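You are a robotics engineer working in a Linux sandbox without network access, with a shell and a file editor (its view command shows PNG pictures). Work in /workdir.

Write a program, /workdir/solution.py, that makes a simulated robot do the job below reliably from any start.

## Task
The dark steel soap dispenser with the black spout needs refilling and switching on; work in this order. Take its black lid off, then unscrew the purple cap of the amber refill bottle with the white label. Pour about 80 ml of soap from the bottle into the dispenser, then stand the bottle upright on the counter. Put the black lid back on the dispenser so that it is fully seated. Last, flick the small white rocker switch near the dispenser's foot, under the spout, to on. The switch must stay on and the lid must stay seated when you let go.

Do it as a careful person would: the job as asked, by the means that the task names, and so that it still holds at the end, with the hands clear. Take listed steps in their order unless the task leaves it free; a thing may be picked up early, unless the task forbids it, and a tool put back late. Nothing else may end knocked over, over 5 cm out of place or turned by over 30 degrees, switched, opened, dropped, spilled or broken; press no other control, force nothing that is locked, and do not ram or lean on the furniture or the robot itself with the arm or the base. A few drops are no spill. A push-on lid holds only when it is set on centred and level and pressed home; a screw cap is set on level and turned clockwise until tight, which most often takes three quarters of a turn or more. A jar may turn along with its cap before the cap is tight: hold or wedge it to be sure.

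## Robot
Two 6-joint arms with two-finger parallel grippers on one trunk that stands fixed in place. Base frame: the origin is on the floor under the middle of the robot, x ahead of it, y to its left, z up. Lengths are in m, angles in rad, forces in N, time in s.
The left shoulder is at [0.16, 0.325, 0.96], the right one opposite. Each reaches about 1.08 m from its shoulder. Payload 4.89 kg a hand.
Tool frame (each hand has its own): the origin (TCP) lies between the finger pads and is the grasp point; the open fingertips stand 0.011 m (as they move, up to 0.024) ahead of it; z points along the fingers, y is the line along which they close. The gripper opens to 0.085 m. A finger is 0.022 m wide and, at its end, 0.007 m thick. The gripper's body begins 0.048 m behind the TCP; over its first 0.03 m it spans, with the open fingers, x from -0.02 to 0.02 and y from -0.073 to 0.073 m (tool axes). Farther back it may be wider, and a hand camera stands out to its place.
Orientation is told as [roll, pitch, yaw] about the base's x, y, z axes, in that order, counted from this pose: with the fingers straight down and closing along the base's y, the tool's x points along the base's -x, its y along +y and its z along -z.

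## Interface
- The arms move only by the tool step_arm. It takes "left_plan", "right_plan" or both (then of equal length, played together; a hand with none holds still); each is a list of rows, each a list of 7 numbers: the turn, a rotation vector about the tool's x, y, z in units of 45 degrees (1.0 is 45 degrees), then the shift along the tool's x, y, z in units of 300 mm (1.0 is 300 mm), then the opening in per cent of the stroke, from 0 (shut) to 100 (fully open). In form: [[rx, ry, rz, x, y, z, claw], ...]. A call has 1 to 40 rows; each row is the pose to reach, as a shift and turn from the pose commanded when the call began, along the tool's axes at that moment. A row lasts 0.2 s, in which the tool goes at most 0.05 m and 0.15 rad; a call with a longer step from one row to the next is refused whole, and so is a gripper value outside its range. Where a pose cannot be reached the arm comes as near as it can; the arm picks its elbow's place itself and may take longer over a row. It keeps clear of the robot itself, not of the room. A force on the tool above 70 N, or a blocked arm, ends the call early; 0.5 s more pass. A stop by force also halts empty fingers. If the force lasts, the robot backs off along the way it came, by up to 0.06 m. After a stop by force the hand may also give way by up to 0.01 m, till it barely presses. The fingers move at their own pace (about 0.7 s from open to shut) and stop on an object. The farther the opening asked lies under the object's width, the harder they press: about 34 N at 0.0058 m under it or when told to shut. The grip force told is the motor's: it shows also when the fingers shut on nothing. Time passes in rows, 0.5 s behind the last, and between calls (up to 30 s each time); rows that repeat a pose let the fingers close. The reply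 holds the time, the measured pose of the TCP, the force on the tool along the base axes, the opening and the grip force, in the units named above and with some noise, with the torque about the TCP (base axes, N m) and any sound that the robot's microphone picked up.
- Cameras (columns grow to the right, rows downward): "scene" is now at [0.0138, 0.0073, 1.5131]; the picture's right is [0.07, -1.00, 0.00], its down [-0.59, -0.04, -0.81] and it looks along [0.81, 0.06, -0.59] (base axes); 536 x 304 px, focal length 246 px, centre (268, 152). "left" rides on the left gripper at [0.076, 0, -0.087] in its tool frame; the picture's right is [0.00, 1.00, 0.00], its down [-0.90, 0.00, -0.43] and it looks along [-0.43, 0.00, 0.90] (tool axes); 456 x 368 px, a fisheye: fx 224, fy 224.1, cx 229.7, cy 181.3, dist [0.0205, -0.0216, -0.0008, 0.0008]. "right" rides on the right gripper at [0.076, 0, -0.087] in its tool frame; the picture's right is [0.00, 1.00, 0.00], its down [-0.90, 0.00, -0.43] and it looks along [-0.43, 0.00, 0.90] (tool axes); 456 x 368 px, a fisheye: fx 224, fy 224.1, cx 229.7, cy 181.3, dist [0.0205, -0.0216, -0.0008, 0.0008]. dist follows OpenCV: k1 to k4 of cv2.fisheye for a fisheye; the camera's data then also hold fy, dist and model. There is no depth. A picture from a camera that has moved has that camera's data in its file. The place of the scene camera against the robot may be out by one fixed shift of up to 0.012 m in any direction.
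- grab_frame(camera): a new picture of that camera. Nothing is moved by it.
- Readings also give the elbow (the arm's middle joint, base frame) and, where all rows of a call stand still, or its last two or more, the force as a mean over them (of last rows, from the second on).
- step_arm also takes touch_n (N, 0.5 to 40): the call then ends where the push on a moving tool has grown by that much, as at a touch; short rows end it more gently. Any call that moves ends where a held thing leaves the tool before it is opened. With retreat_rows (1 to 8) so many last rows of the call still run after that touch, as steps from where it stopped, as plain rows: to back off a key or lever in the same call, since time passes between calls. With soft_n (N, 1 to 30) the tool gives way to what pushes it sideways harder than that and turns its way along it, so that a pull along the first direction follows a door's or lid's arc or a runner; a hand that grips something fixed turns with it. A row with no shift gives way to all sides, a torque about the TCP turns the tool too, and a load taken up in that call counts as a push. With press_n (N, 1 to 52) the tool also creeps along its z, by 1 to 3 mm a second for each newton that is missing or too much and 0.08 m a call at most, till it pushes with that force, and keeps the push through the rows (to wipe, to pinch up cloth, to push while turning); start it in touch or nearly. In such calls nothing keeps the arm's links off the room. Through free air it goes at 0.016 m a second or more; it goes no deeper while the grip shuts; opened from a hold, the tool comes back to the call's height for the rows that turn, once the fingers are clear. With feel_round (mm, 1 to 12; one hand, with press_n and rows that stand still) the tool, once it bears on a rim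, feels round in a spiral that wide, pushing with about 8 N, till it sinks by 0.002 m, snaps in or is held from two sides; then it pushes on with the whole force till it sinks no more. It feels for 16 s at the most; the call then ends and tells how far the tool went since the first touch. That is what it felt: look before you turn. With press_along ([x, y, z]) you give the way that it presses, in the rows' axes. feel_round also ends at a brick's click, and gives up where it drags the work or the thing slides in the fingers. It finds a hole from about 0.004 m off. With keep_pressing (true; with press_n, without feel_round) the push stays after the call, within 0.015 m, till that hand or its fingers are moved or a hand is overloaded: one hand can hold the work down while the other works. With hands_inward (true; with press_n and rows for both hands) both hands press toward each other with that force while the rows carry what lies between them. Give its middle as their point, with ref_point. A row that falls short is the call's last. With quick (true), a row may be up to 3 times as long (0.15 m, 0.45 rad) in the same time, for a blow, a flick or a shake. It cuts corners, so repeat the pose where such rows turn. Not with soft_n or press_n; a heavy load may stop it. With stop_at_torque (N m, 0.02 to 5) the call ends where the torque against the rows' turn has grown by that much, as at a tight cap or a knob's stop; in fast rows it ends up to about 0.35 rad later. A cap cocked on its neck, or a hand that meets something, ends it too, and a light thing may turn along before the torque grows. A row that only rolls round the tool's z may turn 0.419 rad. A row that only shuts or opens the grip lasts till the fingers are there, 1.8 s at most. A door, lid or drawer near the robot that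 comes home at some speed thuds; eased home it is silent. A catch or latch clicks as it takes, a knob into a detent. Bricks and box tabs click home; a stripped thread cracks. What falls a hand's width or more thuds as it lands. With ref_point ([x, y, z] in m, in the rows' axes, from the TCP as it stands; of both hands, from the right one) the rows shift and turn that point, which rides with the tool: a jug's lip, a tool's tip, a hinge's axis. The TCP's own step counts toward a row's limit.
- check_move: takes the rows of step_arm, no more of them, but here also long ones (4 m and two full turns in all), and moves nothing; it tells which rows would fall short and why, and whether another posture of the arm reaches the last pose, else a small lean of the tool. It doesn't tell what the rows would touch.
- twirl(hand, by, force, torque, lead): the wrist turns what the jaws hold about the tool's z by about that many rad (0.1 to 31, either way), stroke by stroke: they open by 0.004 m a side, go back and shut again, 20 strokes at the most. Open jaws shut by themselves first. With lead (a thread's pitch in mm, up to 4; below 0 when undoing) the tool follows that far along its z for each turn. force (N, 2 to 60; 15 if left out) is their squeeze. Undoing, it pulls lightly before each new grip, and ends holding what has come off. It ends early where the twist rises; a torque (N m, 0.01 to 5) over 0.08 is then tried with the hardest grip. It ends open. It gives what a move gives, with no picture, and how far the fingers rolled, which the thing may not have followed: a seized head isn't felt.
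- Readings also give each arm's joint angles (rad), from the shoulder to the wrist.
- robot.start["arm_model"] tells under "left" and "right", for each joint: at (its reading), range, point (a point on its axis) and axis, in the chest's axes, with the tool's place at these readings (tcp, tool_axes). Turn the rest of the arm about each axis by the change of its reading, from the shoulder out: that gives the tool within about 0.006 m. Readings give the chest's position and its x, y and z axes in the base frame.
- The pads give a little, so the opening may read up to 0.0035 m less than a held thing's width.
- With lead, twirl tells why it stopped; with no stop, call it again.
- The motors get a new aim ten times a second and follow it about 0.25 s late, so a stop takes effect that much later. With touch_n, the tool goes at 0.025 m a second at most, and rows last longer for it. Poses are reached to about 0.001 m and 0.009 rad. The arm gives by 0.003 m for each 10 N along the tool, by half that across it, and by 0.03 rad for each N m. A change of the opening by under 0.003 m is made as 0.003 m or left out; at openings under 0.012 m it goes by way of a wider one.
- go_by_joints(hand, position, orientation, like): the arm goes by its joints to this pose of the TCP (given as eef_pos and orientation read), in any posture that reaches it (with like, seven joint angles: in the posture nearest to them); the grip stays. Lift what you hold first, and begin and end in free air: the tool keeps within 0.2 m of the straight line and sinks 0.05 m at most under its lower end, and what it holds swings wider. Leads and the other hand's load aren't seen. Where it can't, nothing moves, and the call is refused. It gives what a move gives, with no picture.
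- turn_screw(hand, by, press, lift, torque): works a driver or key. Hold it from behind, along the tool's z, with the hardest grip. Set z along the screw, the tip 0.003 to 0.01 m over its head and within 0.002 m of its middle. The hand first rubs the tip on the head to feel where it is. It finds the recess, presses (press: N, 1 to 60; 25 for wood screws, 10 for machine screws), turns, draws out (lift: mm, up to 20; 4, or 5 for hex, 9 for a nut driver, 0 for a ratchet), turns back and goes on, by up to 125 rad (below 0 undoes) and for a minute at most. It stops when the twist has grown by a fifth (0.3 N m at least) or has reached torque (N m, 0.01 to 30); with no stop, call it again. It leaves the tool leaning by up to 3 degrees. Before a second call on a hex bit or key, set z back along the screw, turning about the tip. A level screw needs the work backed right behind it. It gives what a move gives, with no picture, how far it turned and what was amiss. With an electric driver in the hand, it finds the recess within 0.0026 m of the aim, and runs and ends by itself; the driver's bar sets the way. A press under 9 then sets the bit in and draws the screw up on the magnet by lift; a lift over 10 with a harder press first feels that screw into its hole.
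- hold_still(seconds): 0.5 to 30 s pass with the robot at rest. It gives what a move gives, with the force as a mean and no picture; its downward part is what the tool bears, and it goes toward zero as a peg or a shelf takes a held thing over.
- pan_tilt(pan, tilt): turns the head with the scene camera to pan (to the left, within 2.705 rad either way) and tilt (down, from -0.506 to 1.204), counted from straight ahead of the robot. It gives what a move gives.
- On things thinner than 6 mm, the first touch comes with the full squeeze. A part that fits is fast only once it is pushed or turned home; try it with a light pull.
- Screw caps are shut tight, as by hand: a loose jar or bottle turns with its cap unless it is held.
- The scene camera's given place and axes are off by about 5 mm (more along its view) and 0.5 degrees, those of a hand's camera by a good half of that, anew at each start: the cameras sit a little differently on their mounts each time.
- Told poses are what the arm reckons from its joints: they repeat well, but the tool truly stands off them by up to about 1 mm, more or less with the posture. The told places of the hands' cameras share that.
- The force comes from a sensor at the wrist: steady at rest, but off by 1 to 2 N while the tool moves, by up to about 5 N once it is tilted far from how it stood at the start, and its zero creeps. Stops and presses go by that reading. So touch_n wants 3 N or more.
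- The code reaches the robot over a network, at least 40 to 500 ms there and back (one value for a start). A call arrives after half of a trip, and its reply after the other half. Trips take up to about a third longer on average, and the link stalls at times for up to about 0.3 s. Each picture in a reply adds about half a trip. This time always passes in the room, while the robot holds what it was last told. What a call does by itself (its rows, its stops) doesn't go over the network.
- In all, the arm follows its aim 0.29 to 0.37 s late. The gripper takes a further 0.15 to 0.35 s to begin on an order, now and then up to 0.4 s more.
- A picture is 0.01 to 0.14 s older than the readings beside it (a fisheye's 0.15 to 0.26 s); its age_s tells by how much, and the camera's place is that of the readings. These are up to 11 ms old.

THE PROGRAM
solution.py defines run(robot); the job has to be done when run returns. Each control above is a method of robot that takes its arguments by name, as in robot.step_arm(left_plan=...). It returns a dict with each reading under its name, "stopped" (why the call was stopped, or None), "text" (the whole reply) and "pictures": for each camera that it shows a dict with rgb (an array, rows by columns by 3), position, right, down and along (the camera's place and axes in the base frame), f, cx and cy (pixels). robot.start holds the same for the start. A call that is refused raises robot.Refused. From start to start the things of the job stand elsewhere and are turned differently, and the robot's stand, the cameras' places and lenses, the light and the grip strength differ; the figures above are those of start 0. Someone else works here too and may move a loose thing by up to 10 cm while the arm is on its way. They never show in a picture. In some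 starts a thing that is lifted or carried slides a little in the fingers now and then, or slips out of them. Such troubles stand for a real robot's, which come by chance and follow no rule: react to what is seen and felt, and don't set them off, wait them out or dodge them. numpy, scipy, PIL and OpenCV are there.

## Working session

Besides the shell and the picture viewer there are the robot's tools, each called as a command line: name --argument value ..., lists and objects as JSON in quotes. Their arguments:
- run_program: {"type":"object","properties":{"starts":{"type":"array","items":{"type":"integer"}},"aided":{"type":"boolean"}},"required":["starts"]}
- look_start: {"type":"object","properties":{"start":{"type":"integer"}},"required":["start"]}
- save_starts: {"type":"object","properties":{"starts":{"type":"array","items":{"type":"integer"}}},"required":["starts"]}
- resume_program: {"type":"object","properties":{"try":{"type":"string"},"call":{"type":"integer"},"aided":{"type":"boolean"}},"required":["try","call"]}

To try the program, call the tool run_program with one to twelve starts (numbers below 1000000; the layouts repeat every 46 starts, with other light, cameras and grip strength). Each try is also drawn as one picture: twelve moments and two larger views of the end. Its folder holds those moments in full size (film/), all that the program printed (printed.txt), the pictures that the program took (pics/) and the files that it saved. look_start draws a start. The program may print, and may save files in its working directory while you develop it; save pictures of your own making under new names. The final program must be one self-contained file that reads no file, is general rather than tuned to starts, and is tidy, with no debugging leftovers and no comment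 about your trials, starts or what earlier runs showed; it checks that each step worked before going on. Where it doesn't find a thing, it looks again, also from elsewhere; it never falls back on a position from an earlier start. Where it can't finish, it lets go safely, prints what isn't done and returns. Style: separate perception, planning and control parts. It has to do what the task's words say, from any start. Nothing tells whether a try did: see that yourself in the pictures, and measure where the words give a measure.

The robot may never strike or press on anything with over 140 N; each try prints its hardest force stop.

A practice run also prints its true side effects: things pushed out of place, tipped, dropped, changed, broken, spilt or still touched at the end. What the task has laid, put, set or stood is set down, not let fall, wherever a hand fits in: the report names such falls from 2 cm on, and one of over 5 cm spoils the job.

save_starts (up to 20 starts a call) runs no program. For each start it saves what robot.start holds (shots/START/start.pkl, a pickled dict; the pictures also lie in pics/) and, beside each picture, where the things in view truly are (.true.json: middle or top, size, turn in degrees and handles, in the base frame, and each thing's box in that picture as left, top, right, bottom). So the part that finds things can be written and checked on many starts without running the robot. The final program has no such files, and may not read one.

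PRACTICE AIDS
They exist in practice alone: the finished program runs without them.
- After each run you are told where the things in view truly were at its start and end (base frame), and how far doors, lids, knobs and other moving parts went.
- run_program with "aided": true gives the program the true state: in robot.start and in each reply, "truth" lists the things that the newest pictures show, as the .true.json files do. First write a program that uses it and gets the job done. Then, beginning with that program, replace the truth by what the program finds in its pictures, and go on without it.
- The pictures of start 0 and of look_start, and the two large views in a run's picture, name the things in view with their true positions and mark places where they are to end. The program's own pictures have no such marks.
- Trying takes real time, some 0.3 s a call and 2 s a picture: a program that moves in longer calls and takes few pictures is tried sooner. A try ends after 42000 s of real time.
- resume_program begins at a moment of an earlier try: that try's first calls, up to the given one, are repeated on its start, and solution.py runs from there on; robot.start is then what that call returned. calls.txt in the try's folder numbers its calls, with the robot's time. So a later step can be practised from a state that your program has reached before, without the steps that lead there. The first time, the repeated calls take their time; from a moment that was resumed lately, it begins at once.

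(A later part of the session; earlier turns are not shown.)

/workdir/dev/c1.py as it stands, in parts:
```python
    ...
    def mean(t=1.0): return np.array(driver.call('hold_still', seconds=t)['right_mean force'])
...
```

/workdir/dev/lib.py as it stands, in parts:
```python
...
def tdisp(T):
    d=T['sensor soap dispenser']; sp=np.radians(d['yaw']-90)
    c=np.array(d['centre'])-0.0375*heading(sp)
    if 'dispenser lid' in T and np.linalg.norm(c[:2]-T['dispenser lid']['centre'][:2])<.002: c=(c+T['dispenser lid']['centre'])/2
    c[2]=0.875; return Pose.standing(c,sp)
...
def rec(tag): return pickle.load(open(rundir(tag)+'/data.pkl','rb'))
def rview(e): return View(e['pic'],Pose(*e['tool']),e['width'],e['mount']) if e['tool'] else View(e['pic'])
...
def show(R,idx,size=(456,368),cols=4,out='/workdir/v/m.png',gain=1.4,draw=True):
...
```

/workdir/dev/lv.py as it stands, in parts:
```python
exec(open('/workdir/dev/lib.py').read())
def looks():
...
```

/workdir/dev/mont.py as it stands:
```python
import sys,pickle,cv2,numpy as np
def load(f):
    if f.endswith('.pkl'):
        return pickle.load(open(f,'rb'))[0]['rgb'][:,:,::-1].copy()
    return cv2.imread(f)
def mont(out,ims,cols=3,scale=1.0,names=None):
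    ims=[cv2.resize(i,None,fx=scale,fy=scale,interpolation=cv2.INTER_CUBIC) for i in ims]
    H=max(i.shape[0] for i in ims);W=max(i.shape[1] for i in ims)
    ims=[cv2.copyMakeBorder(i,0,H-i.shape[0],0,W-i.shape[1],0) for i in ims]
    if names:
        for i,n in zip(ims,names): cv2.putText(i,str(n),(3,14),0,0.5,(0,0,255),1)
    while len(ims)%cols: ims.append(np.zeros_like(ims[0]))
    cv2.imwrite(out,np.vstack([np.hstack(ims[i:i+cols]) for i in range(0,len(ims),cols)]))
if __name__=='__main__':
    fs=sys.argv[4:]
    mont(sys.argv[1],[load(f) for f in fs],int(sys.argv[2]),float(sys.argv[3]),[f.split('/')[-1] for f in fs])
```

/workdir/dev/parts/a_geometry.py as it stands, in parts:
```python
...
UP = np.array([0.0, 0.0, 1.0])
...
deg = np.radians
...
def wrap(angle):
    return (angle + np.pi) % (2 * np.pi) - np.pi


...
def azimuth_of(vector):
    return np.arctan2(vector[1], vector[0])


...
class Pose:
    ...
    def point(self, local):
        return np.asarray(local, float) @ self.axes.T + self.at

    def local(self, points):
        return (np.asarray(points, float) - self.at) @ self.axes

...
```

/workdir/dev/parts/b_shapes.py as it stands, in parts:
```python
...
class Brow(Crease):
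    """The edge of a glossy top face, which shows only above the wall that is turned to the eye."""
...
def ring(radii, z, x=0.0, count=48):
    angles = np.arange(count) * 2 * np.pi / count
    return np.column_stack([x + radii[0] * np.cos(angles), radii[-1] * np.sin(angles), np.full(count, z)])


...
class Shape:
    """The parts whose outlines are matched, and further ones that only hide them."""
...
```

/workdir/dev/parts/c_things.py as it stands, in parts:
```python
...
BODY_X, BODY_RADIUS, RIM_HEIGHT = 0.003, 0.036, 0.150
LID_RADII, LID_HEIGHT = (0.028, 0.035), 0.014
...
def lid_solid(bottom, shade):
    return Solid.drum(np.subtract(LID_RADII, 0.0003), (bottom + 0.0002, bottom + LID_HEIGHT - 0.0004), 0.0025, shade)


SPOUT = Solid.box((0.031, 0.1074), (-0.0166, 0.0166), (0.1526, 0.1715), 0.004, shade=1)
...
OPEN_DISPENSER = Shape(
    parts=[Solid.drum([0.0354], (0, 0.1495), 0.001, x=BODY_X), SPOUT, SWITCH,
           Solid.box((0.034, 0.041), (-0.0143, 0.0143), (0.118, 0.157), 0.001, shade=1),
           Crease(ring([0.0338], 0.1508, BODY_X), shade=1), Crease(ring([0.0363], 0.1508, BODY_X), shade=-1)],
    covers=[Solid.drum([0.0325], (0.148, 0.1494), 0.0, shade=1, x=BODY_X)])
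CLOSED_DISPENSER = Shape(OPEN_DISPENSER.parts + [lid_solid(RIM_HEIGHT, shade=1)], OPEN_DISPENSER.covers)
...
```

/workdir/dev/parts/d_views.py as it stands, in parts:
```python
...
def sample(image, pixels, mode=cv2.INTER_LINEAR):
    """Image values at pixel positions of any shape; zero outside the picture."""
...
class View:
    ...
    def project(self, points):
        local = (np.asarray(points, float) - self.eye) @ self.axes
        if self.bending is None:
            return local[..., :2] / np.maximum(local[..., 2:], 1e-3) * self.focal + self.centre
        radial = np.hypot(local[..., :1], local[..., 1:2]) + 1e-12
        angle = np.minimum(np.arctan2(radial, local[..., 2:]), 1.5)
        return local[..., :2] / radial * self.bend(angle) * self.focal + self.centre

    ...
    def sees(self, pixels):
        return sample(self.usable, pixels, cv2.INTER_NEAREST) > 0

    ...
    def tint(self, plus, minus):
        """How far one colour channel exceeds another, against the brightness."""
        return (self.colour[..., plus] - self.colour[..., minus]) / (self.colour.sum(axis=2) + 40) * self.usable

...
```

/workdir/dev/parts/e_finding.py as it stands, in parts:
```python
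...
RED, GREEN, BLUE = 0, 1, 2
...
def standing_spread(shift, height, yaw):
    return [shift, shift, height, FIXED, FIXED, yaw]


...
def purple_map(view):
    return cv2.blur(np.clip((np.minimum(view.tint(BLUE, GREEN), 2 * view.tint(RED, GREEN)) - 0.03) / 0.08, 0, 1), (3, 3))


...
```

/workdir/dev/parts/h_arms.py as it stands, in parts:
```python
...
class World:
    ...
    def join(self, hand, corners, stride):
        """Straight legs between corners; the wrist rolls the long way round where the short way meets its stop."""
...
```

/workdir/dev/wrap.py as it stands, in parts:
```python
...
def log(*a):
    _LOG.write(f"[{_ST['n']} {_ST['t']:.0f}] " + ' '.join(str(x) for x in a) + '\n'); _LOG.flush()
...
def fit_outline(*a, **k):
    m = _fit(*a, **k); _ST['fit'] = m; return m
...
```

View /workdir/v/m.png

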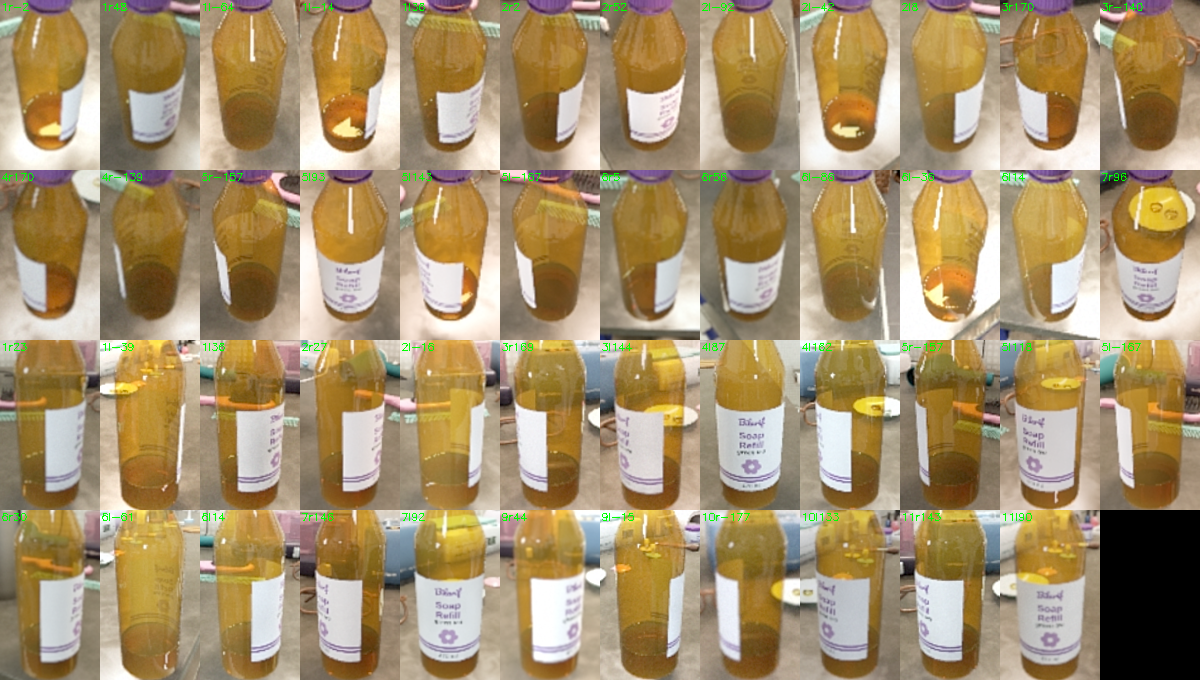

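```bash
cd /workdir/dev; cat > parts/f_soap.py <<'E'


def wall_pixels(view, bottle, angles, heights):
    """Where the bottle's wall lies in a view; the angles count from the side that is turned to the eye."""
    angles = azimuth_of(bottle.local(view.eye)) + angles
    wall = np.broadcast_arrays(0.0315 * np.cos(angles), 0.0315 * np.sin(angles), heights[:, None])
    return view.project(bottle.point(np.stack(wall, axis=-1)))


def is_glass(view, pixels):
    return sample(view.tint(RED, BLUE), pixels) > 0.17


def shows_inside(view, bottle):
    """Whether the label leaves enough of the near wall free to see the soap."""
    return is_glass(view, wall_pixels(view, bottle, np.arcsin(np.linspace(-0.85, 0.85, 30)), np.linspace(0.035, 0.09, 8))).mean() > 0.45


def measure_level(sightings, highest):
    """Height of the soap over the bottle's foot, and its lead in evidence over any other height, from
    (view, bottle pose) pairs. Under the level the far wall looks darker and the near wall redder."""
    heights = np.arange(0.0, highest + 0.005, 0.00025)
    evidence = np.zeros(len(heights))
    for view, bottle in sightings:
        for angles, mix in ((np.linspace(110, 250, 40), [0.5, 0.5, 0.0]), (np.linspace(-50, 50, 20), [-1.5, 1.5, 0.0])):
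            pixels = wall_pixels(view, bottle, deg(angles), heights)
            tone = np.log(sample(view.colour, pixels) + 10) @ np.array(mix)
            step = np.min([np.roll(tone, -span, axis=0) - np.roll(tone, span, axis=0) for span in SPANS], axis=0)
            evidence += (np.clip(step, -0.25, 0.25) * ndimage.minimum_filter(is_glass(view, pixels), (25, 3))).sum(axis=1)
    evidence[:12] = evidence[-12:] = 0
    best = evidence.argmax()
    near = slice(max(best - 8, 0), best + 9)
    weights = np.maximum(evidence[near] - 0.6 * evidence[best], 1e-9)
    rival = evidence[np.abs(heights - heights[best]) > 0.004].max()
    return float(np.average(heights[near], weights=weights)), float(evidence[best] - rival)
E
cat > /tmp/a.py <<'E'
exec(open('/workdir/dev/lv.py').read())
L=[l for l in looks() if l['slant']==58]
print('inside', sorted(int(abs(np.degrees(wrap(np.radians(l['rel']-88))))) for l in L if shows_inside(l['v'],l['b']))[:8], 'not', sorted(int(abs(np.degrees(wrap(np.radians(l['rel']-88))))) for l in L if not shows_inside(l['v'],l['b']))[-8:])
L=[l for l in L if shows_inside(l['v'],l['b'])]
R0=rec('022_start0'); R1=rec('021_start0')
def S(R,i): return (rview(R['views'][i]),Pose(*R['views'][i]['tags'][0][2:]))
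for SPANS in ((4,9),(4,9,16),(4,9,24),(5,12,20)):
    print(SPANS)
    for k in (1,2,3):
        res=[]
        for n in sorted({l['n'] for l in L}):
            for c in itertools.combinations([l for l in L if l['n']==n],k): res.append(measure_level([(l['v'],l['b']) for l in c],.105))
        res=np.array(res); ok=np.abs(res[:,0]-.034)<.002
        print(' ',k,len(res),'wrong',(~ok).sum(),'max wrong lead',res[~ok,1].max(initial=0).round(1),'lead pct',np.percentile(res[ok,1],[5,25,50]).round(1))
    print('  ',[np.round(np.array(measure_level([S(R0,i) for i in c],h))*[1000,1],1).tolist() for c,h in (((16,17),.105),((41,42),.034),((58,59),.034),((41,42),.105),((58,59),.105))])
E
python3 /tmp/a.py
```

```text
inside [73, 74, 76, 78, 79, 80, 80, 81] not [55, 55, 57, 57, 60, 65, 68, 70]
(4, 9)
  1 37 wrong 3 max wrong lead 0.8 lead pct [0.5 1.9 2.6]
  2 61 wrong 0 max wrong lead 0.0 lead pct [2.1 4.2 5.7]
  3 58 wrong 0 max wrong lead 0.0 lead pct [5.7 7.3 8.7]
   [[33.7, 6.9], [10.8, 5.6], [12.2, 1.0], [10.8, 0.7], [48.6, 4.6]]
(4, 9, 16)
  1 37 wrong 3 max wrong lead 0.7 lead pct [0.9 2.1 3.2]
  2 61 wrong 0 max wrong lead 0.0 lead pct [2.9 4.7 6.2]
  3 58 wrong 0 max wrong lead 0.0 lead pct [6.4 8.1 9.6]
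   [[33.7, 8.3], [10.8, 5.8], [12.8, 0.9], [10.8, 2.4], [48.7, 3.0]]
(4, 9, 24)
  1 37 wrong 2 max wrong lead 0.7 lead pct [1.1 2.3 3.5]
  2 61 wrong 0 max wrong lead 0.0 lead pct [3.1 5.3 6.5]
  3 58 wrong 0 max wrong lead 0.0 lead pct [ 6.9  8.3 10.1]
   [[33.7, 10.2], [11.2, 5.7], [14.3, 0.4], [11.2, 4.0], [48.8, 1.7]]
(5, 12, 20)
  1 37 wrong 1 max wrong lead 0.3 lead pct [1.  2.6 3.6]
  2 61 wrong 0 max wrong lead 0.0 lead pct [3.9 6.2 7.6]
  3 58 wrong 0 max wrong lead 0.0 lead pct [ 7.8  9.8 11.6]
   [[33.7, 11.0], [11.0, 7.4], [13.5, 0.8], [11.0, 3.8], [48.7, 3.0]]
```

```bash
cd /workdir/dev; sed -i 's/for span in SPANS\]/for span in (5, 12, 24)]/' parts/f_soap.py
cat > /tmp/a.py <<'E'
exec(open('/workdir/dev/lib.py').read())
for tag in ('022_start0','022_start8','022_start13'):
    R=rec(tag); out=[];o2=[]
    for i,e in enumerate(R['views']):
        for t in e.get('tags',[]):
            if t[:2]==('track','dispenser'):
                v=rview(e); p=Pose(*t[2:]); s=[fit_outline(sh,[v],p,standing_spread(.004,.001,.05),(4,3,2,2)).score for sh in (CLOSED_DISPENSER,OPEN_DISPENSER)]
                l=fit_outline(Shape([lid_solid(RIM_HEIGHT,1),Brow(ring(np.subtract(LID_RADII, 0.003), RIM_HEIGHT+LID_HEIGHT), shade=-1)],[SPOUT]),[v],p,standing_spread(.002,.001,.1),(3,2,2)).score
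                out.append(f"{i}{e['camera'][0]}{e['step'][:2]} {np.linalg.norm(v.eye-p.at-UP*.15):.2f} {s[0]:.2f}/{s[1]:.2f}/{l:.2f}")
            if t[:2]==('track','bottle'):
                v=rview(e); p=Pose(*t[2:]); px=v.project(p.point(np.vstack([ring([.01],z,count=8) for z in (.195,.2)])))
                o2.append(f"{i}{e['camera'][0]}{e['step'][:2]} {sample(purple_map(v),px).mean():.2f}/{v.sees(px).mean():.1f}")
    print(tag,' | '.join(out)); print('  ',' | '.join(o2))
E
python3 /tmp/a.py
```

```text
022_start0 5rta 0.26 0.78/0.66/0.70 | 6rta 0.18 0.66/0.55/0.61 | 7rta 0.13 0.64/0.53/0.59 | 8rta 0.08 0.61/0.40/0.58 | 9lta 0.19 0.69/0.59/0.57 | 10lta 0.16 0.68/0.56/0.58 | 11lta 0.13 0.68/0.47/0.63 | 29lpo 0.29 0.62/0.62/0.35 | 32lpo 0.29 0.65/0.64/0.41 | 34lpo 0.29 0.64/0.65/0.39 | 36lpo 0.29 0.62/0.63/0.35 | 38lpo 0.29 0.63/0.64/0.41 | 46lpo 0.29 0.64/0.65/0.40 | 49lpo 0.29 0.67/0.64/0.48 | 51lpo 0.29 0.63/0.63/0.41 | 53lpo 0.29 0.64/0.64/0.37 | 55lpo 0.29 0.63/0.64/0.37 | 67rse 0.64 0.68/0.71/0.27 | 70rse 0.64 0.70/0.72/0.37 | 72lsw 0.19 0.66/0.57/0.55 | 73lsw 0.14 0.69/0.52/0.61 | 74lsw 0.10 0.64/0.45/0.36
   16run 0.99/1.0 | 17run 0.97/1.0 | 18run 1.00/1.0 | 19run 1.00/1.0 | 20run 1.00/1.0 | 23lun 0.03/1.0 | 24lun 0.01/1.0 | 25lun 0.01/1.0 | 41rpo 0.00/1.0 | 42rpo 0.00/1.0 | 43rpo 0.00/1.0 | 44rpo 0.00/1.0 | 45rpo 0.00/1.0 | 58rpo 0.00/1.0 | 59rpo 0.00/1.0
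022_start8 11rta 0.17 0.62/0.53/0.66 | 12rta 0.12 0.54/0.47/0.69 | 13rta 0.07 0.55/0.37/0.19 | 14lta 0.24 0.65/0.66/0.53 | 15lta 0.18 0.67/0.64/0.46 | 16lta 0.15 0.65/0.56/0.44 | 17lta 0.13 0.65/0.47/0.40
   5rta 0.83/1.0 | 6rta 1.00/1.0 | 7rta 1.00/1.0 | 8rta 0.88/0.9 | 22run 0.99/1.0 | 23run 1.00/1.0 | 24run 1.00/1.0 | 25run 1.00/1.0 | 26run 0.89/0.9 | 29lun 0.22/1.0 | 30lun 0.07/1.0 | 31lun 0.06/1.0
022_start13 5rta 0.25 0.66/0.59/0.66 | 6rta 0.17 0.71/0.54/0.87 | 7rta 0.12 0.68/0.49/0.68 | 8rta 0.07 0.60/0.31/0.57 | 9lta 0.25 0.61/0.59/0.56 | 10lta 0.19 0.61/0.54/0.50 | 11lta 0.16 0.64/0.48/0.51 | 12lta 0.14 0.69/0.45/0.51
   17run 0.99/1.0 | 18run 1.00/1.0 | 19run 0.99/1.0 | 20lun 0.00/0.0
```

```bash
cd /workdir/dev; cat > /tmp/a.py <<'E'
exec(open('/workdir/dev/lib.py').read())
R=rec('022_start0'); show(R,[23,26,29,65,66,72],cols=3,size=(400,322),draw=False)
print([(i,e['camera'],e['step']) for i,e in enumerate(R['views']) if 58<i<75])
E
python3 /tmp/a.py
```

```text
[(59, 'right', 'pour_soap'), (60, 'left', 'seat_lid'), (61, 'left', 'seat_lid'), (62, 'left', 'seat_lid'), (63, 'left', 'seat_lid'), (64, 'left', 'seat_lid'), (65, 'left', 'seat_lid'), (66, 'scene', 'seat_lid'), (67, 'right', 'seat_lid'), (68, 'left', 'seat_lid'), (69, 'scene', 'seat_lid'), (70, 'right', 'seat_lid'), (71, 'left', 'seat_lid'), (72, 'left', 'switch_on'), (73, 'left', 'switch_on'), (74, 'left', 'switch_on')]
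```

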